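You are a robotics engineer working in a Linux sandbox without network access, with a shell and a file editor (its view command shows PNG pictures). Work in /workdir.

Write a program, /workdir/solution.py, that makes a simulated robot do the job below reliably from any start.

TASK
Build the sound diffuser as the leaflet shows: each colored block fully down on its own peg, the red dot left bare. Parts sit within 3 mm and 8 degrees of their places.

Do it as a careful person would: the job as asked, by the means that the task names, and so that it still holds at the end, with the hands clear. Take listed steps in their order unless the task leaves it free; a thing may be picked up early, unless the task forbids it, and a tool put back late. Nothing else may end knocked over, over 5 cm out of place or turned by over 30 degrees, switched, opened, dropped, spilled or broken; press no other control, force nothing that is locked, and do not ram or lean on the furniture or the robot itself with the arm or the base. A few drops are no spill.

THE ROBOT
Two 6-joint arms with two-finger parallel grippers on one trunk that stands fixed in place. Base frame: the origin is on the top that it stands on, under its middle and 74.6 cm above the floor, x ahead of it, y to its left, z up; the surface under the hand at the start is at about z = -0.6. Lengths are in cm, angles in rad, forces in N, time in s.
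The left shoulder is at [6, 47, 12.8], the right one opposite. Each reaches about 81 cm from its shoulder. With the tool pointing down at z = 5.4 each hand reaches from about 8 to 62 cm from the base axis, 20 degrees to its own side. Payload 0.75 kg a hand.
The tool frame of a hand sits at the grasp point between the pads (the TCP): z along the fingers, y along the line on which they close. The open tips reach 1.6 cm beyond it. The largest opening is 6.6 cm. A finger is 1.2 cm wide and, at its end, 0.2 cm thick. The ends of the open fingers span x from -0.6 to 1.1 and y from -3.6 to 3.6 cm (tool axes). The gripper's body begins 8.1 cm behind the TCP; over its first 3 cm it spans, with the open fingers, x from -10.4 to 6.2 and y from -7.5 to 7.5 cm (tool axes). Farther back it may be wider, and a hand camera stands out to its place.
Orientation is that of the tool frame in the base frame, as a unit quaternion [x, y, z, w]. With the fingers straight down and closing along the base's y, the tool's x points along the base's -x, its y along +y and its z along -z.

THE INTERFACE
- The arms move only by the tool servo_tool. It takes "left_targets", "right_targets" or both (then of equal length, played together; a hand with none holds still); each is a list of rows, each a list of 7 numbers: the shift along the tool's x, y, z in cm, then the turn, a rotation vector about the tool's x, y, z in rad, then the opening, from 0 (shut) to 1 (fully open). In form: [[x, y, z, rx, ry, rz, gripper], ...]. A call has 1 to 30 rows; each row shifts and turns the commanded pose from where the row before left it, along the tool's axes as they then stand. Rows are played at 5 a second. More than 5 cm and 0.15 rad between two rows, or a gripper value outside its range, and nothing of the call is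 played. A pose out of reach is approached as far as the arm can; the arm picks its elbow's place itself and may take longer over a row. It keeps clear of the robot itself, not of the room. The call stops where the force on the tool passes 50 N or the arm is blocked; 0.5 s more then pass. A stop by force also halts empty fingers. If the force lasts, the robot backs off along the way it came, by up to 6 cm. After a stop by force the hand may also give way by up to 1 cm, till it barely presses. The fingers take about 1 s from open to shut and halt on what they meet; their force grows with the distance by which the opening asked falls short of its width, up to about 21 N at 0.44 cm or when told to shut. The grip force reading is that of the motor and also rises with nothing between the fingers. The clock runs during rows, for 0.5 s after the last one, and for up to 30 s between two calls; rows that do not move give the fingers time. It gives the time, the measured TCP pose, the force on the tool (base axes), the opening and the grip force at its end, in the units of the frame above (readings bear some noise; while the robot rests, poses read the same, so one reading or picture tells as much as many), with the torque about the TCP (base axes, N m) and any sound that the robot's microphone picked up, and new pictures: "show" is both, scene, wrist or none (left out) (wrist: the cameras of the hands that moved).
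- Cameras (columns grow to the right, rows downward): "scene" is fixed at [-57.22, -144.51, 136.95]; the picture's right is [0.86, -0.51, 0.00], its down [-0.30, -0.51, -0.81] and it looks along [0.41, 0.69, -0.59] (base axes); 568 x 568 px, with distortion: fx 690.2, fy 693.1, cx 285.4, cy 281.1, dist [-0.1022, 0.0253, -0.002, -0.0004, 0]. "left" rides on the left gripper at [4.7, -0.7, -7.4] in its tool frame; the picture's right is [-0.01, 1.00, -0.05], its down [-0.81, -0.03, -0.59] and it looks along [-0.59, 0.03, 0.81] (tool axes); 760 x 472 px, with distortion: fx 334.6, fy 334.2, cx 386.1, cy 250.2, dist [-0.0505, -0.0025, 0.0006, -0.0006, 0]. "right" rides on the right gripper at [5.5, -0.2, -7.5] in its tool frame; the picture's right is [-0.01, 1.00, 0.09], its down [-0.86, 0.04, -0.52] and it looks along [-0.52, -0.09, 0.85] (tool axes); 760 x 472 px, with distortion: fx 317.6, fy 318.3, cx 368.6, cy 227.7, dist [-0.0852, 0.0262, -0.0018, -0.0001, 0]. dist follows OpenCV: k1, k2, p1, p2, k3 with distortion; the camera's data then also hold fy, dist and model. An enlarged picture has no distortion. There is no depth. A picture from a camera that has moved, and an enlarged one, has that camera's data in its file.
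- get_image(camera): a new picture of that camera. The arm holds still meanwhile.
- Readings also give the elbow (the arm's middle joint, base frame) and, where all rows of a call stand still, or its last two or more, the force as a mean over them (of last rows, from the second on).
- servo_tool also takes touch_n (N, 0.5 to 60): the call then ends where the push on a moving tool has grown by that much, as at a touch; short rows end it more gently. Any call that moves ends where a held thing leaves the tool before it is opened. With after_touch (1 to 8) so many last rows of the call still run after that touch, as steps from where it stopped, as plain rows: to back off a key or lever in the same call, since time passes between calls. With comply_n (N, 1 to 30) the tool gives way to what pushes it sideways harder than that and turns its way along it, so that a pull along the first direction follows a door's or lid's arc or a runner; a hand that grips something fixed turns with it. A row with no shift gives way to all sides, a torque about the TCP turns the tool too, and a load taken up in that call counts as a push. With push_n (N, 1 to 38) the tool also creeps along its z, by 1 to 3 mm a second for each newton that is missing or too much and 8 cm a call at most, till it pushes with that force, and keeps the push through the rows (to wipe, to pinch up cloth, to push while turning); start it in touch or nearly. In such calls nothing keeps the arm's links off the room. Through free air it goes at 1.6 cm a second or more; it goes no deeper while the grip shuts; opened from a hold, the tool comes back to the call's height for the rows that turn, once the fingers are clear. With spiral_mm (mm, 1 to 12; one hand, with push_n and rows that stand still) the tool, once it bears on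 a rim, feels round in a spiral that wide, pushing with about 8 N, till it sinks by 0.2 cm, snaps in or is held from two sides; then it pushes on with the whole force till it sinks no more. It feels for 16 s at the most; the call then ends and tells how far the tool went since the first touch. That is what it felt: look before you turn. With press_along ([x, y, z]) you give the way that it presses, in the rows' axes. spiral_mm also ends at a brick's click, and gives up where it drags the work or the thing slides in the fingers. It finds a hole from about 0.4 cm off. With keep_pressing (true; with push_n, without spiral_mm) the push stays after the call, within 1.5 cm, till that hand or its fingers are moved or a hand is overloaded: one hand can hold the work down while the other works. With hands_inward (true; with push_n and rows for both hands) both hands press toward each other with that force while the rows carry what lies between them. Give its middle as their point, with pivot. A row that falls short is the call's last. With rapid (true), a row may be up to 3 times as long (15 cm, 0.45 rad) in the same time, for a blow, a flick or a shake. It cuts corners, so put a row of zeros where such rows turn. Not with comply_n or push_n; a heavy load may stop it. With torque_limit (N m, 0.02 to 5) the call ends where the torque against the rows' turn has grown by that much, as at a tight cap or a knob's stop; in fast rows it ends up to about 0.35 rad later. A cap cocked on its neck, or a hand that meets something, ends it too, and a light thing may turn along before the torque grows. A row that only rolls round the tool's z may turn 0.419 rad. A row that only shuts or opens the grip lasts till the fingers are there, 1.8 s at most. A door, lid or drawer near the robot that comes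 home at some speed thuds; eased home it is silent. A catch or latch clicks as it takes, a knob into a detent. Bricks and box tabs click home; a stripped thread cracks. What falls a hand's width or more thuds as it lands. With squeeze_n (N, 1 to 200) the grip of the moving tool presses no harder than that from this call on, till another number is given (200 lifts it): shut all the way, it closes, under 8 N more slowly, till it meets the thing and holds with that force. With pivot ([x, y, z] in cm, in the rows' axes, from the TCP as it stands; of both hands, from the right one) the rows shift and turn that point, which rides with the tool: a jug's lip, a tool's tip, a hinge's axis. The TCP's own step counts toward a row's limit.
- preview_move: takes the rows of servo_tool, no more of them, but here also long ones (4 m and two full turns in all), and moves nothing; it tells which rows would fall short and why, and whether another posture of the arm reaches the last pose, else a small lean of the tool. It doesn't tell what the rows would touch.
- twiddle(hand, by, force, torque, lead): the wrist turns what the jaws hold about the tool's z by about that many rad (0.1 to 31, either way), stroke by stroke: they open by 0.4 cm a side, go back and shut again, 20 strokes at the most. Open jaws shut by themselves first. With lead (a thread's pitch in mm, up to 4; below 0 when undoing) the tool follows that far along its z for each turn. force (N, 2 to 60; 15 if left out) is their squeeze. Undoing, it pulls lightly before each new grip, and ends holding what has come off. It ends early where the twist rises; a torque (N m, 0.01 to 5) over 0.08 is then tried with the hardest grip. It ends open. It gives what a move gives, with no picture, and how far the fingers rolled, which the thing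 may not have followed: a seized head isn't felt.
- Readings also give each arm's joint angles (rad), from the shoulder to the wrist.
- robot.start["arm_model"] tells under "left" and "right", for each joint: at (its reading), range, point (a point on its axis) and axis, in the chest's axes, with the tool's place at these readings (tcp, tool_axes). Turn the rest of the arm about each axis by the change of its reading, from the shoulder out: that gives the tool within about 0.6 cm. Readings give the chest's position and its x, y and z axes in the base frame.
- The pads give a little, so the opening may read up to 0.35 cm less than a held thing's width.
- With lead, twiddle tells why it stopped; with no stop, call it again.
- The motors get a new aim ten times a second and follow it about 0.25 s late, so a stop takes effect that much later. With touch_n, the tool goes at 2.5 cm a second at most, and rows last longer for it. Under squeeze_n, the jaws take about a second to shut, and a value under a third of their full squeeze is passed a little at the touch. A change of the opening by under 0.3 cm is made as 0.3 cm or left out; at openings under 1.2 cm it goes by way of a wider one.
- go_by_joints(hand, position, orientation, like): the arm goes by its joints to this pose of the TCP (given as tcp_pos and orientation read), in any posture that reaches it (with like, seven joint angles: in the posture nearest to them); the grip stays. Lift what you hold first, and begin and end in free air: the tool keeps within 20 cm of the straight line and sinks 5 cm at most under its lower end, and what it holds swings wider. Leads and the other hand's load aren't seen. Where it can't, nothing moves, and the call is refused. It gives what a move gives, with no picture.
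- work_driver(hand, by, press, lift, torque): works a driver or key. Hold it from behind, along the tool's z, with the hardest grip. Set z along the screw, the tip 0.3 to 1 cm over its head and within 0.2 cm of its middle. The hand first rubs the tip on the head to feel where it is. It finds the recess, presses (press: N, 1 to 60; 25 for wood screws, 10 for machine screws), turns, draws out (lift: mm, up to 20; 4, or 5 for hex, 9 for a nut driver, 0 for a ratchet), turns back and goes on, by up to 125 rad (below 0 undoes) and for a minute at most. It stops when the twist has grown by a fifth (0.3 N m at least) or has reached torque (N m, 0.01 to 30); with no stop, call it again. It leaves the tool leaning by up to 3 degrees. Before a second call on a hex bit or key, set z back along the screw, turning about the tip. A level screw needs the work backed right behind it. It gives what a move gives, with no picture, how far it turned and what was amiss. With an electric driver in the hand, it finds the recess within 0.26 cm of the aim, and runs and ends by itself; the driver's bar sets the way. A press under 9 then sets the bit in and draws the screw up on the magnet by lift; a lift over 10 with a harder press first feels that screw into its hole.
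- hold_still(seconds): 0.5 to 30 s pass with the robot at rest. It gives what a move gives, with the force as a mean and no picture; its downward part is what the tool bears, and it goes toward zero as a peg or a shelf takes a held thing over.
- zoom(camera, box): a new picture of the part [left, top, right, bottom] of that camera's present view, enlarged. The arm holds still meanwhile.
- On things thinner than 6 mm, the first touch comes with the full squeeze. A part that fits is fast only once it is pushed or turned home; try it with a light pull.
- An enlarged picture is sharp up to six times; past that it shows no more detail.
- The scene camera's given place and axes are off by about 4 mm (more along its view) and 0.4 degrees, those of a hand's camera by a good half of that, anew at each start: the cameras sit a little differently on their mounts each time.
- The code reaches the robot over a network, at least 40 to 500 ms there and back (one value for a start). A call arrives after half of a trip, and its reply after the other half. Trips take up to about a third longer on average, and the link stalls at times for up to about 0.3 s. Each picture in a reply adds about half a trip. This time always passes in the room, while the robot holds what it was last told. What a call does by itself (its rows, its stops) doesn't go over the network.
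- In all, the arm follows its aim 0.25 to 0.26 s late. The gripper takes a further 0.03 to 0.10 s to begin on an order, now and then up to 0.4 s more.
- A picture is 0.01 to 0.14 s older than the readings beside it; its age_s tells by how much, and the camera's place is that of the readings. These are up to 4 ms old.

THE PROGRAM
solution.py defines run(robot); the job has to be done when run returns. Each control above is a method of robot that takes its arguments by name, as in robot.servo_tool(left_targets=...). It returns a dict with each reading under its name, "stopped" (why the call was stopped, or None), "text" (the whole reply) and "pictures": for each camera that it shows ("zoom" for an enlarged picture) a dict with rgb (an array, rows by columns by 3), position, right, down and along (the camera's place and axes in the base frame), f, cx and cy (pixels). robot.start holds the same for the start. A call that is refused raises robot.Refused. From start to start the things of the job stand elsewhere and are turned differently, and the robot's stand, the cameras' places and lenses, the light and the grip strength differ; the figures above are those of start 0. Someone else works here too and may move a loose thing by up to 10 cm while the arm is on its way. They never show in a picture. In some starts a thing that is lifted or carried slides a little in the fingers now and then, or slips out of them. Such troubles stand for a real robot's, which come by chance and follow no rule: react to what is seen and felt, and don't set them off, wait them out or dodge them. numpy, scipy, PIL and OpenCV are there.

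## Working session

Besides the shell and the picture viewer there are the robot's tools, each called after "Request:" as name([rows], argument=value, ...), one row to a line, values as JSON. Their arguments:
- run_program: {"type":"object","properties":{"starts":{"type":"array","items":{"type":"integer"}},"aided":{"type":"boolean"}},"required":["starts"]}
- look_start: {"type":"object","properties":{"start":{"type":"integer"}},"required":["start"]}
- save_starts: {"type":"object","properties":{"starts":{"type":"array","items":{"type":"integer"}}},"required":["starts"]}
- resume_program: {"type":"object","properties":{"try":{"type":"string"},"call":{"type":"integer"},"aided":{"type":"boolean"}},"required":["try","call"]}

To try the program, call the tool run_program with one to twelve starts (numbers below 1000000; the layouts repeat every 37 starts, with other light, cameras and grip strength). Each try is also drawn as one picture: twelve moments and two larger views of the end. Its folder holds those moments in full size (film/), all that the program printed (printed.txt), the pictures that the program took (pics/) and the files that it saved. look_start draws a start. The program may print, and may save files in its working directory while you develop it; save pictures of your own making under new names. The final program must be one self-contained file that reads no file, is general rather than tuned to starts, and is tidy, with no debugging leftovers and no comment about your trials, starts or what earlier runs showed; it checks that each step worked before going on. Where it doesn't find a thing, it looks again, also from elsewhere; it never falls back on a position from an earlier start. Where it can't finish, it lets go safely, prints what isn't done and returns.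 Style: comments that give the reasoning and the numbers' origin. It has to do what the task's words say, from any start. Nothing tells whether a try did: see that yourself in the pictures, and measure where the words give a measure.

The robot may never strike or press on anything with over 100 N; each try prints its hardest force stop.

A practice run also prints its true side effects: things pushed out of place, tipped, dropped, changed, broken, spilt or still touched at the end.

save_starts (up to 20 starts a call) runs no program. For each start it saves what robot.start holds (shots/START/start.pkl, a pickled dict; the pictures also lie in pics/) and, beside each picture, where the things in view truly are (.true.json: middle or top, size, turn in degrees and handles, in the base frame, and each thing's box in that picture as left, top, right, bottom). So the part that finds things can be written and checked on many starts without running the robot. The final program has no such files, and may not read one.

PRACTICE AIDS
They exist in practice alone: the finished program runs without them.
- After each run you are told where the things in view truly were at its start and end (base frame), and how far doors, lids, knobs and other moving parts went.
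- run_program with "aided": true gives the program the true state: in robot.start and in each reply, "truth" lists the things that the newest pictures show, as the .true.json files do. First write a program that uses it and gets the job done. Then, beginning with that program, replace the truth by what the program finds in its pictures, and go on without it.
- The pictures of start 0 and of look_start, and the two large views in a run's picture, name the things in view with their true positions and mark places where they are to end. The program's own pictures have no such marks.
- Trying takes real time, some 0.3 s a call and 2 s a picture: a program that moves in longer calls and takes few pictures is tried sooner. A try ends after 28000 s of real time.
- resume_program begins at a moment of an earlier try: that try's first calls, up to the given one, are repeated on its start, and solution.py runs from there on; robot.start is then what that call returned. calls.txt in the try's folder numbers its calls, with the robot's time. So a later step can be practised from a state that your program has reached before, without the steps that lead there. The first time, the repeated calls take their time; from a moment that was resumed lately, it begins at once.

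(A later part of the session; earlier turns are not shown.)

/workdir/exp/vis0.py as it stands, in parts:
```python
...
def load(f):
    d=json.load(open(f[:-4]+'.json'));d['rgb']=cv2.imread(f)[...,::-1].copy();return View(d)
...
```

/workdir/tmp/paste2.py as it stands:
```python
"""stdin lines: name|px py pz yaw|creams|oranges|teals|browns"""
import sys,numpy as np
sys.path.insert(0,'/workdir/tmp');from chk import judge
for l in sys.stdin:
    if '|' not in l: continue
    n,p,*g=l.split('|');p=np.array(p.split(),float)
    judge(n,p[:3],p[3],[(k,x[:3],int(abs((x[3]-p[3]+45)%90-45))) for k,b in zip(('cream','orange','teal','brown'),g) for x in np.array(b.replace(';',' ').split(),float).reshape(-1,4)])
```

Request:
run_program(starts=[2083,2084,2085,2086,2087,2088,2089,2090,2091,2092,2093,2095])

```text
start 2083: the program ran to its end; ended at 1133 s after 696 calls; force stops 0; side effects: none; picture: runs/037_start2083/film.png
truly, at the start (base frame, cm): diffuser panel middle [40.3, 16.1, 0.7], turned 92.0 degrees; cream block middle [20.6, 7.5, 0.8], turned -140.0 degrees; cream block middle [19.6, -16.1, 0.8], turned 155.0 degrees; cream block middle [31.2, -15.5, 0.8], turned -95.0 degrees; cream block middle [16.3, 22.2, 0.8], turned -46.0 degrees; orange block middle [32.4, -0.1, 2.0], turned 72.0 degrees; orange block middle [32.0, 36.2, 2.0], turned -76.0 degrees; orange block middle [41.6, 30.0, 2.0], turned -58.0 degrees; orange block middle [48.3, -19.6, 2.0], turned 114.0 degrees; teal block middle [33.4, 29.7, 3.2], turned 104.0 degrees; teal block middle [40.2, 38.0, 3.2], turned 136.0 degrees; teal block middle [42.5, 1.6, 3.2], turned -80.0 degrees; teal block middle [44.1, -8.2, 3.2], turned 105.0 degrees; brown block middle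 [47.9, 37.6, 4.4], turned -6.0 degrees; brown block middle [55.4, -18.4, 4.4], turned -91.0 degrees; brown block middle [51.0, -4.3, 4.4], turned 3.0 degrees
truly, at the end (base frame, cm): diffuser panel middle [40.2, 16.1, 0.7], turned 92.0 degrees; cream block middle [38.1, 18.1, 2.9], turned 92.0 degrees; cream block middle [46.6, 10.1, 2.9], turned -88.0 degrees; cream block middle [34.1, 13.7, 2.9], turned 2.0 degrees; cream block middle [42.1, 22.4, 2.9], turned -178.0 degrees; orange block middle [46.3, 18.4, 4.1], turned -178.0 degrees; orange block middle [42.4, 14.1, 4.1], turned -178.0 degrees; orange block middle [33.8, 22.1, 4.1], turned 92.0 degrees; orange block middle [38.4, 9.8, 4.1], turned -88.0 degrees; teal block middle [37.8, 22.2, 5.3], turned 2.0 degrees; teal block middle [46.4, 14.3, 5.3], turned 2.0 degrees; teal block middle [42.2, 18.2, 5.3], turned 2.0 degrees; teal block middle [34.2, 9.6, 5.3], turned 92.0 degrees; brown block middle [42.5, 10.0, 6.5], turned -178.0 degrees; brown block middle [38.2, 13.9, 6.5], turned 2.0 degrees; brown block middle [34.0, 17.9, 6.5], turned 93.0 degrees
Looking again: the orange block is not where it was
Looking again: the arm was held up
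The diffuser is built.

start 2084: the program ran to its end; ended at 1095 s after 603 calls; force stops 0; side effects: none; picture: runs/037_start2084/film.png
truly, at the start (base frame, cm): diffuser panel middle [35.7, 7.9, 1.1], turned -90.0 degrees; cream block middle [12.5, 19.2, 1.1], turned 105.0 degrees; cream block middle [18.0, -21.9, 1.1], turned 145.0 degrees; cream block middle [16.3, -1.5, 1.1], turned 92.0 degrees; cream block middle [28.7, 36.3, 1.1], turned -24.0 degrees; orange block middle [31.6, 23.3, 2.3], turned 94.0 degrees; orange block middle [56.5, 33.9, 2.3], turned -76.0 degrees; orange block middle [31.3, -9.5, 2.3], turned -91.0 degrees; orange block middle [40.9, -17.9, 2.3], turned -140.0 degrees; teal block middle [46.9, 26.3, 3.5], turned -96.0 degrees; teal block middle [44.0, 35.8, 3.5], turned -65.0 degrees; teal block middle [52.9, 19.6, 3.5], turned -83.0 degrees; teal block middle [37.9, -10.3, 3.5], turned -156.0 degrees; brown block middle [53.2, -16.1, 4.7], turned -133.0 degrees; brown block middle [43.3, -6.9, 4.7], turned -118.0 degrees; brown block middle [49.6, 0.6, 4.7], turned 110.0 degrees
truly, at the end (base frame, cm): diffuser panel middle [35.7, 7.9, 1.1], turned -90.0 degrees; cream block middle [41.8, 9.9, 3.1], turned 90.0 degrees; cream block middle [33.7, 1.8, 3.1], turned 0.0 degrees; cream block middle [29.6, 14.0, 3.1], turned 0.0 degrees; cream block middle [37.7, 5.8, 3.2], turned 0.0 degrees; orange block middle [37.7, 14.0, 4.3], turned 91.0 degrees; orange block middle [33.7, 9.9, 4.3], turned 0.0 degrees; orange block middle [29.6, 5.8, 4.3], turned 0.0 degrees; orange block middle [41.8, 1.8, 4.3], turned 1.0 degrees; teal block middle [29.6, 9.9, 5.5], turned 90.0 degrees; teal block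 middle [41.8, 14.0, 5.5], turned -180.0 degrees; teal block middle [33.7, 5.9, 5.5], turned 0.0 degrees; teal block middle [37.8, 1.8, 5.5], turned -90.0 degrees; brown block middle [33.6, 13.9, 6.7], turned -90.0 degrees; brown block middle [41.8, 5.9, 6.7], turned -179.0 degrees; brown block middle [37.7, 10.0, 6.7], turned 90.0 degrees
Looking again: the cream block is not where it was
The diffuser is built.

start 2085: the program ran to its end; ended at 1018 s after 566 calls; force stops 0; side effects: none; picture: runs/037_start2085/film.png
truly, at the start (base frame, cm): diffuser panel middle [29.3, 13.7, 1.4], turned -88.0 degrees; cream block middle [12.8, 11.3, 1.5], turned -24.0 degrees; cream block middle [4.6, -10.2, 1.5], turned -174.0 degrees; cream block middle [9.8, -1.7, 1.5], turned 109.0 degrees; cream block middle [5.3, 33.4, 1.5], turned -171.0 degrees; orange block middle [15.2, 27.6, 2.7], turned -173.0 degrees; orange block middle [37.3, -2.8, 2.7], turned -75.0 degrees; orange block middle [27.7, -10.8, 2.7], turned -7.0 degrees; orange block middle [22.6, 41.1, 2.7], turned -7.0 degrees; teal block middle [40.9, -18.1, 3.9], turned 135.0 degrees; teal block middle [15.4, -10.8, 3.9], turned 105.0 degrees; teal block middle [40.2, -8.4, 3.9], turned -106.0 degrees; teal block middle [26.3, -2.6, 3.9], turned -121.0 degrees; brown block middle [42.8, 15.9, 5.0], turned 26.0 degrees; brown block middle [40.9, 32.6, 5.0], turned -103.0 degrees; brown block middle [33.2, 32.0, 5.0], turned -87.0 degrees
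truly, at the end (base frame, cm): diffuser panel middle [29.1, 13.7, 1.4], turned -87.0 degrees; cream block middle [31.3, 11.8, 3.5], turned -177.0 degrees; cream block middle [35.1, 16.1, 3.5], turned 93.0 degrees; cream block middle [27.4, 7.5, 3.5], turned -87.0 degrees; cream block middle [22.7, 19.5, 3.5], turned -87.0 degrees; orange block middle [23.1, 11.3, 4.7], turned 93.0 degrees; orange block middle [35.6, 7.9, 4.7], turned -87.0 degrees; orange block middle [27.0, 15.6, 4.7], turned -177.0 degrees; orange block middle [30.9, 20.0, 4.7], turned 3.0 degrees; teal block middle [31.5, 7.6, 5.9], turned 3.0 degrees; teal block middle [27.2, 11.6, 5.9], turned 3.0 degrees; teal block middle [22.9, 15.4, 5.9], turned -88.0 degrees; teal block middle [34.9, 20.2, 5.9], turned 93.0 degrees; brown block middle [35.4, 12.0, 7.0], turned -177.0 degrees; brown block middle [31.1, 15.9, 7.0], turned -177.0 degrees; brown block middle [26.8, 19.7, 7.0], turned -177.0 degrees
Looking again: the cream block is not where it was
The diffuser is built.

start 2086: the program ran to its end; ended at 1025 s after 613 calls; force stops 0; side effects: none; picture: runs/037_start2086/film.png
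truly, at the start (base frame, cm): diffuser panel middle [25.2, 8.3, 1.1], turned 172.0 degrees; cream block middle [22.0, 26.5, 1.2], turned 82.0 degrees; cream block middle [24.2, -11.1, 1.2], turned -90.0 degrees; cream block middle [23.5, -18.6, 1.2], turned 112.0 degrees; cream block middle [33.2, 30.4, 1.2], turned 87.0 degrees; orange block middle [40.4, 35.6, 2.5], turned -130.0 degrees; orange block middle [45.9, 5.5, 2.5], turned -18.0 degrees; orange block middle [33.1, 22.2, 2.5], turned -95.0 degrees; orange block middle [45.7, -1.4, 2.5], turned -85.0 degrees; teal block middle [48.3, 20.0, 3.8], turned -22.0 degrees; teal block middle [31.8, -16.5, 3.8], turned -132.0 degrees; teal block middle [33.6, -7.4, 3.8], turned 81.0 degrees; teal block middle [51.2, 32.7, 3.8], turned 150.0 degrees; brown block middle [37.7, -22.6, 5.2], turned 147.0 degrees; brown block middle [41.1, -7.6, 5.2], turned -98.0 degrees; brown block middle [46.3, -14.4, 5.2], turned -88.0 degrees
truly, at the end (base frame, cm): diffuser panel middle [25.2, 8.3, 1.1], turned 172.0 degrees; cream block middle [32.8, 14.1, 3.4], turned -8.0 degrees; cream block middle [26.5, 1.2, 3.4], turned 82.0 degrees; cream block middle [22.6, 6.3, 3.4], turned -98.0 degrees; cream block middle [18.7, 11.4, 3.4], turned -98.0 degrees; orange block middle [23.8, 15.3, 4.8], turned 172.0 degrees; orange block middle [17.6, 2.4, 4.8], turned 172.0 degrees; orange block middle [27.7, 10.2, 4.7], turned 172.0 degrees; orange block middle [31.6, 5.1, 4.8], turned 172.0 degrees; teal block middle [23.3, 10.8, 6.1], turned -98.0 degrees; teal block middle [18.1, 6.9, 6.1], turned -8.0 degrees; teal block middle [31.0, 0.6, 6.1], turned -8.0 degrees; teal block middle [28.3, 14.7, 6.1], turned -8.0 degrees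; brown block middle [32.3, 9.6, 7.4], turned -98.0 degrees; brown block middle [27.2, 5.7, 7.4], turned -98.0 degrees; brown block middle [22.0, 1.8, 7.4], turned -98.0 degrees
The diffuser is built.

start 2087: the program ran to its end; ended at 1301 s after 634 calls; force stops 0; side effects: none; picture: runs/037_start2087/film.png
truly, at the start (base frame, cm): diffuser panel middle [38.5, 7.6, 1.7], turned -93.0 degrees; cream block middle [17.8, 27.2, 1.8], turned -75.0 degrees; cream block middle [22.3, -11.4, 1.8], turned -33.0 degrees; cream block middle [21.6, 10.3, 1.8], turned 65.0 degrees; cream block middle [28.2, 37.4, 1.8], turned 39.0 degrees; orange block middle [28.0, 26.4, 3.1], turned -80.0 degrees; orange block middle [51.8, 41.8, 3.1], turned 45.0 degrees; orange block middle [39.6, -8.7, 3.1], turned -90.0 degrees; orange block middle [41.6, 43.0, 3.1], turned -5.0 degrees; teal block middle [37.0, 29.5, 4.4], turned 107.0 degrees; teal block middle [43.4, -19.1, 4.4], turned 56.0 degrees; teal block middle [33.5, -6.6, 4.4], turned -13.0 degrees; teal block middle [48.6, 36.0, 4.4], turned -42.0 degrees; brown block middle [30.4, -19.0, 5.7], turned 177.0 degrees; brown block middle [56.3, -15.4, 5.7], turned -80.0 degrees; brown block middle [47.8, -12.5, 5.7], turned -100.0 degrees
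truly, at the end (base frame, cm): diffuser panel middle [37.7, 8.3, 1.7], turned -92.0 degrees; cream block middle [44.5, 10.3, 4.0], turned 179.0 degrees; cream block middle [35.2, 1.6, 4.0], turned 88.0 degrees; cream block middle [31.2, 15.3, 4.0], turned 88.0 degrees; cream block middle [39.8, 6.0, 4.0], turned 178.0 degrees; orange block middle [44.2, 1.3, 5.3], turned 178.0 degrees; orange block middle [35.5, 10.6, 5.3], turned -92.0 degrees; orange block middle [30.9, 6.3, 5.4], turned 178.0 degrees; orange block middle [40.2, 15.0, 5.3], turned -2.0 degrees; teal block middle [44.7, 14.8, 6.6], turned -2.0 degrees; teal block middle [35.4, 6.1, 6.6], turned 88.0 degrees; teal block middle [39.7, 1.5, 6.6], turned -2.0 degrees; teal block middle [31.0, 10.8, 6.6], turned 89.0 degrees; brown block middle [35.7, 15.1, 7.9], turned 178.0 degrees; brown block middle [40.0, 10.4, 8.0], turned -91.0 degrees; brown block middle [44.3, 5.7, 8.0], turned -2.0 degrees
Looking again: stopped in row 6 (right hand): the held thing left the tool; the commanded pose is now the measured one
The diffuser is built.

start 2088: the program ran to its end; ended at 1226 s after 577 calls; force stops 0; side effects: none; picture: runs/037_start2088/film.png
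truly, at the start (base frame, cm): diffuser panel middle [33.2, 7.6, 1.2], turned -96.0 degrees; cream block middle [16.5, 29.1, 1.3], turned -120.0 degrees; cream block middle [12.4, -18.5, 1.3], turned -57.0 degrees; cream block middle [32.9, -20.6, 1.3], turned 117.0 degrees; cream block middle [20.6, 35.1, 1.3], turned 142.0 degrees; orange block middle [50.1, -22.5, 2.5], turned -80.0 degrees; orange block middle [40.8, -25.8, 2.5], turned -75.0 degrees; orange block middle [33.0, -8.0, 2.5], turned -86.0 degrees; orange block middle [41.1, 39.1, 2.5], turned -133.0 degrees; teal block middle [29.8, 26.3, 3.6], turned -88.0 degrees; teal block middle [47.8, 20.6, 3.6], turned -24.0 degrees; teal block middle [40.0, -9.9, 3.6], turned -137.0 degrees; teal block middle [50.6, 36.4, 3.6], turned -33.0 degrees; brown block middle [48.0, -13.9, 4.8], turned -37.0 degrees; brown block middle [46.9, -4.0, 4.8], turned 100.0 degrees; brown block middle [40.5, 27.1, 4.8], turned -99.0 degrees
truly, at the end (base frame, cm): diffuser panel middle [33.2, 7.5, 1.2], turned -95.0 degrees; cream block middle [35.0, 5.3, 3.3], turned 85.0 degrees; cream block middle [30.5, 1.5, 3.3], turned 85.0 degrees; cream block middle [27.6, 14.2, 3.3], turned -95.0 degrees; cream block middle [39.5, 9.0, 3.3], turned 175.0 degrees; orange block middle [31.3, 9.7, 4.5], turned -95.0 degrees; orange block middle [38.7, 0.8, 4.5], turned 175.0 degrees; orange block middle [26.8, 6.0, 4.5], turned -5.0 degrees; orange block middle [35.7, 13.4, 4.5], turned 175.0 degrees; teal block middle [39.7, 13.1, 5.7], turned 175.0 degrees; teal block middle [30.9, 5.7, 5.7], turned -5.0 degrees; teal block middle [34.6, 1.1, 5.7], turned 85.0 degrees; teal block middle [27.2, 10.1, 5.7], turned 85.0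 degrees; brown block middle [31.7, 13.8, 6.8], turned -94.0 degrees; brown block middle [39.1, 4.8, 6.9], turned 175.0 degrees; brown block middle [35.3, 9.4, 6.9], turned -96.0 degrees
Looking again: the cream block is not where it was
The diffuser is built.

start 2089: the program ran to its end; ended at 1151 s after 637 calls; force stops 0; side effects: none; picture: runs/037_start2089/film.png
truly, at the start (base frame, cm): diffuser panel middle [33.5, 12.3, 1.4], turned 165.0 degrees; cream block middle [16.5, 29.2, 1.5], turned -101.0 degrees; cream block middle [10.3, -8.3, 1.5], turned -169.0 degrees; cream block middle [13.3, 8.1, 1.5], turned 127.0 degrees; cream block middle [9.7, 31.8, 1.5], turned -171.0 degrees; orange block middle [27.7, 30.8, 2.9], turned -165.0 degrees; orange block middle [25.5, -11.8, 2.9], turned -63.0 degrees; orange block middle [31.2, -4.6, 2.9], turned -95.0 degrees; orange block middle [32.0, 40.4, 2.9], turned 140.0 degrees; teal block middle [37.7, 29.6, 4.2], turned -91.0 degrees; teal block middle [36.1, -17.2, 4.2], turned 158.0 degrees; teal block middle [45.1, -2.8, 4.2], turned 86.0 degrees; teal block middle [44.7, -10.6, 4.2], turned -139.0 degrees; brown block middle [44.3, 27.6, 5.5], turned -114.0 degrees; brown block middle [41.7, 43.5, 5.5], turned -101.0 degrees; brown block middle [38.1, -6.4, 5.5], turned -90.0 degrees
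truly, at the end (base frame, cm): diffuser panel middle [33.5, 12.3, 1.4], turned 165.0 degrees; cream block middle [30.7, 10.7, 3.8], turned 165.0 degrees; cream block middle [27.5, 16.3, 3.8], turned 164.0 degrees; cream block middle [33.8, 5.1, 3.8], turned 165.0 degrees; cream block middle [41.9, 17.1, 3.8], turned 74.0 degrees; orange block middle [33.1, 19.6, 5.1], turned -105.0 degrees; orange block middle [25.0, 7.5, 5.1], turned 75.0 degrees; orange block middle [36.3, 13.9, 5.1], turned -106.0 degrees; orange block middle [39.5, 8.3, 5.1], turned 75.0 degrees; teal block middle [26.2, 11.9, 6.4], turned 165.0 degrees; teal block middle [31.9, 15.1, 6.4], turned 75.0 degrees; teal block middle [37.5, 18.3, 6.4], turned 75.0 degrees; teal block middle [38.3, 3.8, 6.5], turned 165.0 degrees; brown block middle [35.1, 9.5, 7.8], turned 75.0 degrees; brown block middle [29.4, 6.3, 7.8], turned 75.0 degrees; brown block middle [40.7, 12.7, 7.8], turned -106.0 degrees
The diffuser is built.

start 2090: the program ran to its end; ended at 1274 s after 618 calls; force stops 0; side effects: none; picture: runs/037_start2090/film.png
truly, at the start (base frame, cm): diffuser panel middle [39.0, 4.9, 1.4], turned -94.0 degrees; cream block middle [23.8, 13.4, 1.5], turned -48.0 degrees; cream block middle [24.5, -24.0, 1.5], turned -173.0 degrees; cream block middle [26.2, -9.3, 1.5], turned -113.0 degrees; cream block middle [5.1, 13.5, 1.5], turned 124.0 degrees; orange block middle [23.2, 7.1, 2.6], turned 176.0 degrees; orange block middle [32.7, -19.4, 2.6], turned 15.0 degrees; orange block middle [22.7, -2.4, 2.6], turned -72.0 degrees; orange block middle [46.7, -10.0, 2.6], turned 137.0 degrees; teal block middle [42.7, 29.8, 3.8], turned -39.0 degrees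; teal block middle [54.6, -23.2, 3.8], turned 124.0 degrees; teal block middle [40.7, -10.2, 3.8], turned -1.0 degrees; teal block middle [33.9, 21.5, 3.8], turned 103.0 degrees; brown block middle [42.0, 22.6, 5.0], turned -82.0 degrees; brown block middle [65.5, -12.2, 5.0], turned 105.0 degrees; brown block middle [35.0, 37.0, 5.0], turned -98.0 degrees
truly, at the end (base frame, cm): diffuser panel middle [38.9, 4.9, 1.4], turned -94.0 degrees; cream block middle [40.7, 2.8, 3.4], turned 86.0 degrees; cream block middle [33.4, 11.3, 3.5], turned -4.0 degrees; cream block middle [36.5, -1.0, 3.5], turned 176.0 degrees; cream block middle [45.0, 6.4, 3.5], turned 86.0 degrees; orange block middle [41.3, 10.7, 4.6], turned 176.0 degrees; orange block middle [32.8, 3.3, 4.6], turned 176.0 degrees; orange block middle [37.0, 7.0, 4.6], turned 176.0 degrees; orange block middle [44.4, -1.5, 4.6], turned -4.0 degrees; teal block middle [36.7, 3.1, 5.7], turned 86.0 degrees; teal block middle [40.4, -1.2, 5.8], turned -4.0 degrees; teal block middle [45.3, 10.4, 5.7], turned 86.0 degrees; teal block middle [33.0, 7.3, 5.8], turned 86.0 degrees; brown block middle [37.3, 11.0, 6.9], turned 176.0 degrees; brown block middle [41.0, 6.7, 6.9], turned 176.0 degrees; brown block middle [44.7, 2.4, 6.9], turned -4.0 degrees
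The diffuser is built.

start 2091: the program ran to its end; ended at 1268 s after 648 calls; force stops 1, the hardest at 50 N; side effects: none; picture: runs/037_start2091/film.png
truly, at the start (base frame, cm): diffuser panel middle [36.2, 5.7, 1.3], turned -95.0 degrees; cream block middle [10.4, 11.0, 1.4], turned 73.0 degrees; cream block middle [12.0, -0.3, 1.4], turned 41.0 degrees; cream block middle [20.6, -2.3, 1.4], turned -92.0 degrees; cream block middle [17.1, 25.2, 1.4], turned -92.0 degrees; orange block middle [49.2, -23.2, 2.7], turned -102.0 degrees; orange block middle [33.0, 20.9, 2.7], turned -12.0 degrees; orange block middle [28.5, -7.6, 2.7], turned 106.0 degrees; orange block middle [29.9, 29.2, 2.7], turned 99.0 degrees; teal block middle [38.7, 38.8, 4.0], turned 7.0 degrees; teal block middle [33.6, -22.4, 4.0], turned 178.0 degrees; teal block middle [28.2, -13.8, 4.0], turned -79.0 degrees; teal block middle [46.3, 22.8, 4.0], turned -169.0 degrees; brown block middle [40.6, 21.4, 5.3], turned -84.0 degrees; brown block middle [45.6, -17.2, 5.3], turned -143.0 degrees; brown block middle [36.2, -10.5, 5.3], turned 159.0 degrees
truly, at the end (base frame, cm): diffuser panel middle [36.2, 5.2, 1.3], turned -97.0 degrees; cream block middle [38.1, 2.7, 3.6], turned 83.0 degrees; cream block middle [43.0, 6.6, 3.6], turned -97.0 degrees; cream block middle [33.2, -1.2, 3.6], turned -6.0 degrees; cream block middle [30.4, 12.5, 3.7], turned -97.0 degrees; orange block middle [29.3, 3.7, 4.9], turned -97.0 degrees; orange block middle [39.2, 11.5, 4.9], turned -97.0 degrees; orange block middle [42.0, -2.2, 4.9], turned 173.0 degrees; orange block middle [34.3, 7.6, 4.9], turned 83.0 degrees; teal block middle [43.6, 11.0, 6.2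], turned -7.0 degrees; teal block middle [29.9, 8.1, 6.2], turned -7.0 degrees; teal block middle [37.5, -1.7, 6.2], turned -97.0 degrees; teal block middle [33.7, 3.2, 6.2], turned -96.0 degrees; brown block middle [34.8, 12.0, 7.4], turned -97.0 degrees; brown block middle [42.5, 2.2, 7.4], turned 173.0 degrees; brown block middle [38.7, 7.1, 7.4], turned -97.0 degrees
The diffuser is built.

start 2092: the program ran to its end; ended at 1628 s after 871 calls; force stops 0; side effects: none; picture: runs/037_start2092/film.png
truly, at the start (base frame, cm): diffuser panel middle [38.8, 8.2, 1.6], turned -87.0 degrees; cream block middle [12.0, 9.9, 1.7], turned 152.0 degrees; cream block middle [7.8, -7.4, 1.7], turned 103.0 degrees; cream block middle [29.0, -8.8, 1.7], turned -40.0 degrees; cream block middle [34.1, 37.7, 1.7], turned -78.0 degrees; orange block middle [27.6, 22.7, 3.0], turned -148.0 degrees; orange block middle [31.7, -19.5, 3.0], turned -108.0 degrees; orange block middle [34.5, -12.6, 3.0], turned -87.0 degrees; orange block middle [48.1, 32.5, 3.0], turned -103.0 degrees; teal block middle [37.5, 25.0, 4.2], turned -114.0 degrees; teal block middle [41.0, -22.3, 4.2], turned 18.0 degrees; teal block middle [42.9, -14.2, 4.2], turned 132.0 degrees; teal block middle [47.6, -19.8, 4.2], turned 168.0 degrees; brown block middle [47.7, 23.7, 5.5], turned 5.0 degrees; brown block middle [42.0, 30.1, 5.5], turned 91.0 degrees; brown block middle [46.8, -7.9, 5.5], turned -62.0 degrees
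truly, at the end (base frame, cm): diffuser panel middle [38.6, 8.1, 1.6], turned -86.0 degrees; cream block middle [40.9, 6.1, 3.8], turned -87.0 degrees; cream block middle [36.9, 1.5, 3.8], turned 94.0 degrees; cream block middle [31.8, 14.1, 3.8], turned 93.0 degrees; cream block middle [44.9, 10.6, 3.8], turned -176.0 degrees; orange block middle [40.4, 14.7, 5.1], turned 4.0 degrees; orange block middle [45.4, 2.0, 5.1], turned 3.0 degrees; orange block middle [32.4, 5.5, 5.1], turned -176.0 degrees; orange block middle [36.3, 10.1, 5.1], turned -86.0 degrees; teal block middle [32.0, 9.8, 6.3], turned 4.0 degrees; teal block middle [36.6, 5.8, 6.3], turned -175.0 degrees; teal block middle [41.2, 1.8, 6.3], turned -176.0 degrees; teal block middle [44.7, 14.9, 6.3], turned -176.0 degrees; brown block middle [36.1, 14.3, 7.6], turned 94.0 degrees; brown block middle [45.2, 6.3, 7.6], turned -86.0 degrees; brown block middle [40.6, 10.3, 7.6], turned 4.0 degrees
Looking again: stopped in row 8 (left hand): the held thing left the tool; the commanded pose is now the measured one
Looking again: the orange block is not where it was
Looking again: the block stands on the top of its peg
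Looking again: the arm was held up
Looking again: stopped in row 5 (right hand): the held thing left the tool; the commanded pose is now the measured one
The diffuser is built.

start 2093: the program ran to its end; ended at 1029 s after 561 calls; force stops 0; side effects: none; picture: runs/037_start2093/film.png
truly, at the start (base frame, cm): diffuser panel middle [31.9, 10.8, 1.0], turned 2.0 degrees; cream block middle [27.0, 31.4, 1.1], turned -79.0 degrees; cream block middle [19.4, -17.6, 1.1], turned -75.0 degrees; cream block middle [16.0, 1.1, 1.1], turned -113.0 degrees; cream block middle [15.0, 31.0, 1.1], turned 32.0 degrees; orange block middle [39.8, -6.0, 2.4], turned -90.0 degrees; orange block middle [33.6, -14.7, 2.4], turned -146.0 degrees; orange block middle [33.6, -4.7, 2.4], turned -92.0 degrees; orange block middle [51.1, 33.7, 2.4], turned 66.0 degrees; teal block middle [48.3, -7.9, 3.7], turned 2.0 degrees; teal block middle [53.2, 21.9, 3.7], turned -98.0 degrees; teal block middle [40.5, -13.6, 3.7], turned -99.0 degrees; teal block middle [31.8, 39.0, 3.7], turned 147.0 degrees; brown block middle [34.1, 27.4, 5.0], turned 170.0 degrees; brown block middle [52.3, -26.9, 5.0], turned -22.0 degrees; brown block middle [38.6, 32.5, 5.0], turned -131.0 degrees
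truly, at the end (base frame, cm): diffuser panel middle [31.6, 10.8, 1.0], turned 3.0 degrees; cream block middle [38.5, 8.9, 3.3], turned 3.0 degrees; cream block middle [25.2, 3.8, 3.3], turned 94.0 degrees; cream block middle [33.8, 13.2, 3.3], turned -87.0 degrees; cream block middle [29.1, 17.5, 3.3], turned -88.0 degrees; orange block middle [34.2, 4.2, 4.6], turned -177.0 degrees; orange block middle [29.5, 8.4, 4.6], turned 3.0 degrees; orange block middle [24.8, 12.8, 4.6], turned 93.0 degrees; orange block middle [38.1, 17.9, 4.6], turned 92.0 degrees; teal block middle [24.6, 17.3, 5.9], turned 93.0 degrees; teal block middle [38.3, 13.4, 5.9], turned -87.0 degrees; teal block middle [29.7, 4.0, 5.9], turned -178.0 degrees; teal block middle [34.0, 8.7, 5.9], turned 92.0 degrees; brown block middle [25.0, 8.3, 7.2], turned -88.0 degrees; brown block middle [33.6, 17.7, 7.2], turned 2.0 degrees; brown block middle [29.3, 13.0, 7.2], turned -87.0 degrees
Looking again: the cream block is not where it was
The diffuser is built.

start 2095: the program ran to its end; ended at 989 s after 553 calls; force stops 0; side effects: none; picture: runs/037_start2095/film.png
truly, at the start (base frame, cm): diffuser panel middle [35.1, 3.1, 1.6], turned -83.0 degrees; cream block middle [12.1, 18.7, 1.7], turned 52.0 degrees; cream block middle [20.5, -20.8, 1.7], turned 66.0 degrees; cream block middle [15.6, -1.2, 1.7], turned -76.0 degrees; cream block middle [19.0, 34.2, 1.7], turned 145.0 degrees; orange block middle [43.1, 20.2, 2.9], turned 140.0 degrees; orange block middle [43.0, -24.4, 2.9], turned 64.0 degrees; orange block middle [40.5, -14.8, 2.9], turned 26.0 degrees; orange block middle [33.8, -21.2, 2.9], turned 101.0 degrees; teal block middle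 [29.3, 18.8, 4.2], turned 156.0 degrees; teal block middle [40.8, 28.8, 4.2], turned 61.0 degrees; teal block middle [50.1, -22.5, 4.2], turned 76.0 degrees; teal block middle [39.7, 38.7, 4.2], turned 128.0 degrees; brown block middle [34.1, 25.4, 5.4], turned -8.0 degrees; brown block middle [32.0, -12.5, 5.4], turned 0.0 degrees; brown block middle [46.2, -11.3, 5.4], turned -61.0 degrees
truly, at the end (base frame, cm): diffuser panel middle [35.1, 3.1, 1.6], turned -83.0 degrees; cream block middle [41.2, 6.1, 3.8], turned -83.0 degrees; cream block middle [33.7, -3.6, 3.8], turned -83.0 degrees; cream block middle [37.4, 1.2, 3.8], turned 97.0 degrees; cream block middle [27.9, 8.7, 3.8], turned 97.0 degrees; orange block middle [36.4, 9.8, 5.0], turned 97.0 degrees; orange block middle [42.3, -2.5, 5.0], turned 97.0 degrees; orange block middle [28.9, 0.2, 5.0], turned 97.0 degrees; orange block middle [32.7, 4.9, 5.0], turned -83.0 degrees; teal block middle [33.2, 0.7, 6.3], turned 8.0 degrees; teal block middle [28.4, 4.4, 6.3], turned -173.0 degrees; teal block middle [38.0, -3.0, 6.3], turned -83.0 degrees; teal block middle [40.6, 10.3, 6.3], turned 7.0 degrees; brown block middle [32.1, 9.2, 7.5], turned 7.0 degrees; brown block middle [36.9, 5.5, 7.5], turned 98.0 degrees; brown block middle [41.7, 1.7, 7.5], turned 7.0 degrees
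The diffuser is built.
```

```bash
cd /workdir && python3 tmp/paste2.py <<'E'
2083|40.2 16.1 0.7 92|38.1 18.1 2.9 92;46.6 10.1 2.9 -88;34.1 13.7 2.9 2;42.1 22.4 2.9 -178|46.3 18.4 4.1 -178;42.4 14.1 4.1 -178;33.8 22.1 4.1 92;38.4 9.8 4.1 -88|37.8 22.2 5.3 2;46.4 14.3 5.3 2;42.2 18.2 5.3 2;34.2 9.6 5.3 92|42.5 10.0 6.5 -178;38.2 13.9 6.5 2;34.0 17.9 6.5 93
2084|35.7 7.9 1.1 -90|41.8 9.9 3.1 90;33.7 1.8 3.1 0;29.6 14.0 3.1 0;37.7 5.8 3.2 0|37.7 14.0 4.3 91;33.7 9.9 4.3 0;29.6 5.8 4.3 0;41.8 1.8 4.3 1|29.6 9.9 5.5 90;41.8 14.0 5.5 -180;33.7 5.9 5.5 0;37.8 1.8 5.5 -90|33.6 13.9 6.7 -90;41.8 5.9 6.7 -179;37.7 10.0 6.7 90
2085|29.1 13.7 1.4 -87|31.3 11.8 3.5 -177;35.1 16.1 3.5 93;27.4 7.5 3.5 -87;22.7 19.5 3.5 -87|23.1 11.3 4.7 93;35.6 7.9 4.7 -87;27.0 15.6 4.7 -177;30.9 20.0 4.7 3|31.5 7.6 5.9 3;27.2 11.6 5.9 3;22.9 15.4 5.9 -88;34.9 20.2 5.9 93|35.4 12.0 7 -177;31.1 15.9 7 -177;26.8 19.7 7 -177
2086|25.2 8.3 1.1 172|32.8 14.1 3.4 -8;26.5 1.2 3.4 82;22.6 6.3 3.4 -98;18.7 11.4 3.4 -98|23.8 15.3 4.8 172;17.6 2.4 4.8 172;27.7 10.2 4.7 172;31.6 5.1 4.8 172|23.3 10.8 6.1 -98;18.1 6.9 6.1 -8;31.0 0.6 6.1 -8;28.3 14.7 6.1 -8|32.3 9.6 7.4 -98;27.2 5.7 7.4 -98;22.0 1.8 7.4 -98
2087|37.7 8.3 1.7 -92|44.5 10.3 4 179;35.2 1.6 4 88;31.2 15.3 4 88;39.8 6.0 4 178|44.2 1.3 5.3 178;35.5 10.6 5.3 -92;30.9 6.3 5.4 178;40.2 15.0 5.3 -2|44.7 14.8 6.6 -2;35.4 6.1 6.6 88;39.7 1.5 6.6 -2;31.0 10.8 6.6 89|35.7 15.1 7.9 178;40.0 10.4 8 -91;44.3 5.7 8 -2
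2088|33.2 7.5 1.2 -95|35.0 5.3 3.3 85;30.5 1.5 3.3 85;27.6 14.2 3.3 -95;39.5 9.0 3.3 175|31.3 9.7 4.5 -95;38.7 0.8 4.5 175;26.8 6.0 4.5 -5;35.7 13.4 4.5 175|39.7 13.1 5.7 175;30.9 5.7 5.7 -5;34.6 1.1 5.7 85;27.2 10.1 5.7 85|31.7 13.8 6.8 -94;39.1 4.8 6.9 175;35.3 9.4 6.9 -96
2089|33.5 12.3 1.4 165|30.7 10.7 3.8 165;27.5 16.3 3.8 164;33.8 5.1 3.8 165;41.9 17.1 3.8 74|33.1 19.6 5.1 -105;25.0 7.5 5.1 75;36.3 13.9 5.1 -106;39.5 8.3 5.1 75|26.2 11.9 6.4 165;31.9 15.1 6.4 75;37.5 18.3 6.4 75;38.3 3.8 6.5 165|35.1 9.5 7.8 75;29.4 6.3 7.8 75;40.7 12.7 7.8 -106
2090|38.9 4.9 1.4 -94|40.7 2.8 3.4 86;33.4 11.3 3.5 -4;36.5 -1.0 3.5 176;45.0 6.4 3.5 86|41.3 10.7 4.6 176;32.8 3.3 4.6 176;37.0 7.0 4.6 176;44.4 -1.5 4.6 -4|36.7 3.1 5.7 86;40.4 -1.2 5.8 -4;45.3 10.4 5.7 86;33.0 7.3 5.8 86|37.3 11.0 6.9 176;41.0 6.7 6.9 176;44.7 2.4 6.9 -4
2091|36.2 5.2 1.3 -97|38.1 2.7 3.6 83;43.0 6.6 3.6 -97;33.2 -1.2 3.6 -6;30.4 12.5 3.7 -97|29.3 3.7 4.9 -97;39.2 11.5 4.9 -97;42.0 -2.2 4.9 173;34.3 7.6 4.9 83|43.6 11.0 6.2 -7;29.9 8.1 6.2 -7;37.5 -1.7 6.2 -97;33.7 3.2 6.2 -96|34.8 12.0 7.4 -97;42.5 2.2 7.4 173;38.7 7.1 7.4 -97
2092|38.6 8.1 1.6 -86|40.9 6.1 3.8 -87;36.9 1.5 3.8 94;31.8 14.1 3.8 93;44.9 10.6 3.8 -176|40.4 14.7 5.1 4;45.4 2.0 5.1 3;32.4 5.5 5.1 -176;36.3 10.1 5.1 -86|32.0 9.8 6.3 4;36.6 5.8 6.3 -175;41.2 1.8 6.3 -176;44.7 14.9 6.3 -176|36.1 14.3 7.6 94;45.2 6.3 7.6 -86;40.6 10.3 7.6 4
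2093|31.6 10.8 1.0 3|38.5 8.9 3.3 3;25.2 3.8 3.3 94;33.8 13.2 3.3 -87;29.1 17.5 3.3 -88|34.2 4.2 4.6 -177;29.5 8.4 4.6 3;24.8 12.8 4.6 93;38.1 17.9 4.6 92|24.6 17.3 5.9 93;38.3 13.4 5.9 -87;29.7 4.0 5.9 -178;34.0 8.7 5.9 92|25.0 8.3 7.2 -88;33.6 17.7 7.2 2;29.3 13.0 7.2 -87
2095|35.1 3.1 1.6 -83|41.2 6.1 3.8 -83;33.7 -3.6 3.8 -83;37.4 1.2 3.8 97;27.9 8.7 3.8 97|36.4 9.8 5 97;42.3 -2.5 5 97;28.9 0.2 5 97;32.7 4.9 5 -83|33.2 0.7 6.3 8;28.4 4.4 6.3 -173;38.0 -3.0 6.3 -83;40.6 10.3 6.3 7|32.1 9.2 7.5 7;36.9 5.5 7.5 98;41.7 1.7 7.5 7
E
cat tmp/pics.py; grep -h "held thing left" runs/0[23]*/printed.txt | sed 's/: the held.*//' | sort | uniq -c; for r in 025 026 028 029 030 031 032 033 034 035 036 037; do echo -n "$r:$(cat runs/${r}_*/printed.txt | grep -c -E 'held thing left|no longer in')/$(ls -d runs/${r}_* | wc -l) "; done
```

```text
2083 15 CBOTTOBCOTCB.CTO OK worst 0.14 teal[1 0] maxz 0.07 tilt [0, 0, 1] top3 [0.12 0.13 0.14]
2084 15 CBOTTOBCOTCB.CTO OK worst 0.09 cream[2 2] maxz 0.03 tilt [1, 1, 1] top3 [0.09 0.09 0.09]
2085 15 CBOTTOBCOTCB.CTO OK worst 0.11 orange[0 2] maxz 0.03 tilt [0, 0, 1] top3 [0.1  0.11 0.11]
2086 15 CBOTTOBCOTCB.CTO OK worst 0.09 cream[0 0] maxz 0.05 tilt [0, 0, 0] top3 [0.09 0.09 0.09]
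2087 15 CBOTTOBCOTCB.CTO OK worst 0.15 brown[2 3] maxz 0.09 tilt [1, 1, 1] top3 [0.09 0.11 0.15]
2088 15 CBOTTOBCOTCB.CTO OK worst 0.20 teal[0 3] maxz 0.01 tilt [0, 1, 1] top3 [0.12 0.14 0.2 ]
2089 15 CBOTTOBCOTCB.CTO OK worst 0.11 cream[1 3] maxz 0.08 tilt [1, 1, 1] top3 [0.09 0.09 0.11]
2090 15 CBOTTOBCOTCB.CTO OK worst 0.11 cream[3 1] maxz 0.06 tilt [0, 0, 0] top3 [0.09 0.1  0.11]
2091 15 CBOTTOBCOTCB.CTO OK worst 0.16 cream[0 0] maxz 0.13 tilt [0, 1, 1] top3 [0.11 0.13 0.16]
2092 15 CBOTTOBCOTCB.CTO OK worst 0.13 brown[0 1] maxz 0.04 tilt [1, 1, 1] top3 [0.09 0.13 0.13]
2093 15 CBOTTOBCOTCB.CTO OK worst 0.09 brown[2 3] maxz -0.00 tilt [1, 1, 1] top3 [0.08 0.09 0.09]
2095 15 CBOTTOBCOTCB.CTO OK worst 0.11 cream[2 2] maxz 0.01 tilt [0, 1, 1] top3 [0.1  0.1  0.11]
import sys,glob,cv2,numpy as np
r=sys.argv[1];ims=[]
for n in sys.argv[2:]:
    im=cv2.imread(glob.glob(f'/workdir/runs/{r}/pics/{int(n):03d}_*.png')[0])[20:400,190:570].copy();im=cv2.resize(im,(300,300),interpolation=cv2.INTER_AREA)
    cv2.putText(im,n,(4,18),0,0.6,(0,255,0),2);ims.append(im)
ims+=[ims[0]*0]*(-len(ims)%5)
cv2.imwrite('/workdir/tmp/a.png',np.vstack([np.hstack(ims[i:i+5]) for i in range(0,len(ims),5)]))
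      1 Looking again: stopped in row 3 (left hand)
      2 Looking again: stopped in row 5 (left hand)
      3 Looking again: stopped in row 5 (right hand)
      3 Looking again: stopped in row 6 (left hand)
      5 Looking again: stopped in row 6 (right hand)
      1 Looking again: stopped in row 7 (left hand)
      1 Looking again: stopped in row 8 (left hand)
025:2/8 026:1/8 028:2/6 029:1/6 030:1/4 031:0/6 032:0/12 033:1/12 034:0/7 035:1/4 036:4/12 037:3/12 
```

```bash
cd /workdir && cat > tmp/stocks.py <<'P'
import sys,glob,json,cv2,numpy as np
ims=[]
for r in sys.argv[1:]:
    fs=sorted(glob.glob(f'/workdir/runs/{r}/pics/*.png'),key=lambda f:int(f.split('/')[-1].split('_')[0]))
    fs=[f for f in fs if not f.split('/')[-1].startswith('000')]
    P=np.array([json.load(open(f[:-4]+'.json'))['position'] for f in fs]);d=np.linalg.norm(np.diff(P,axis=0),axis=1)
    for i in range(18,len(fs)-5):
        if (P[i+1:i+4,2]>26).all() and (d[i+1:i+3]>9).all() and d[i-1]<9:
            im=cv2.resize(cv2.imread(fs[i])[20:400,190:570],(220,220),interpolation=cv2.INTER_AREA);cv2.putText(im,r[-4:]+' '+fs[i].split('/')[-1][:5],(4,18),0,0.6,(0,160,0),2);ims.append(im)
ims+=[ims[0]*0]*(-len(ims)%6)
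cv2.imwrite('/workdir/tmp/a.png',np.vstack([np.hstack(ims[i:i+6]) for i in range(0,len(ims),6)]))
P
python3 tmp/stocks.py 036_start2071 036_start2077 036_start2079 037_start2087 037_start2092 037_start2083
```

```text
(no output)
```

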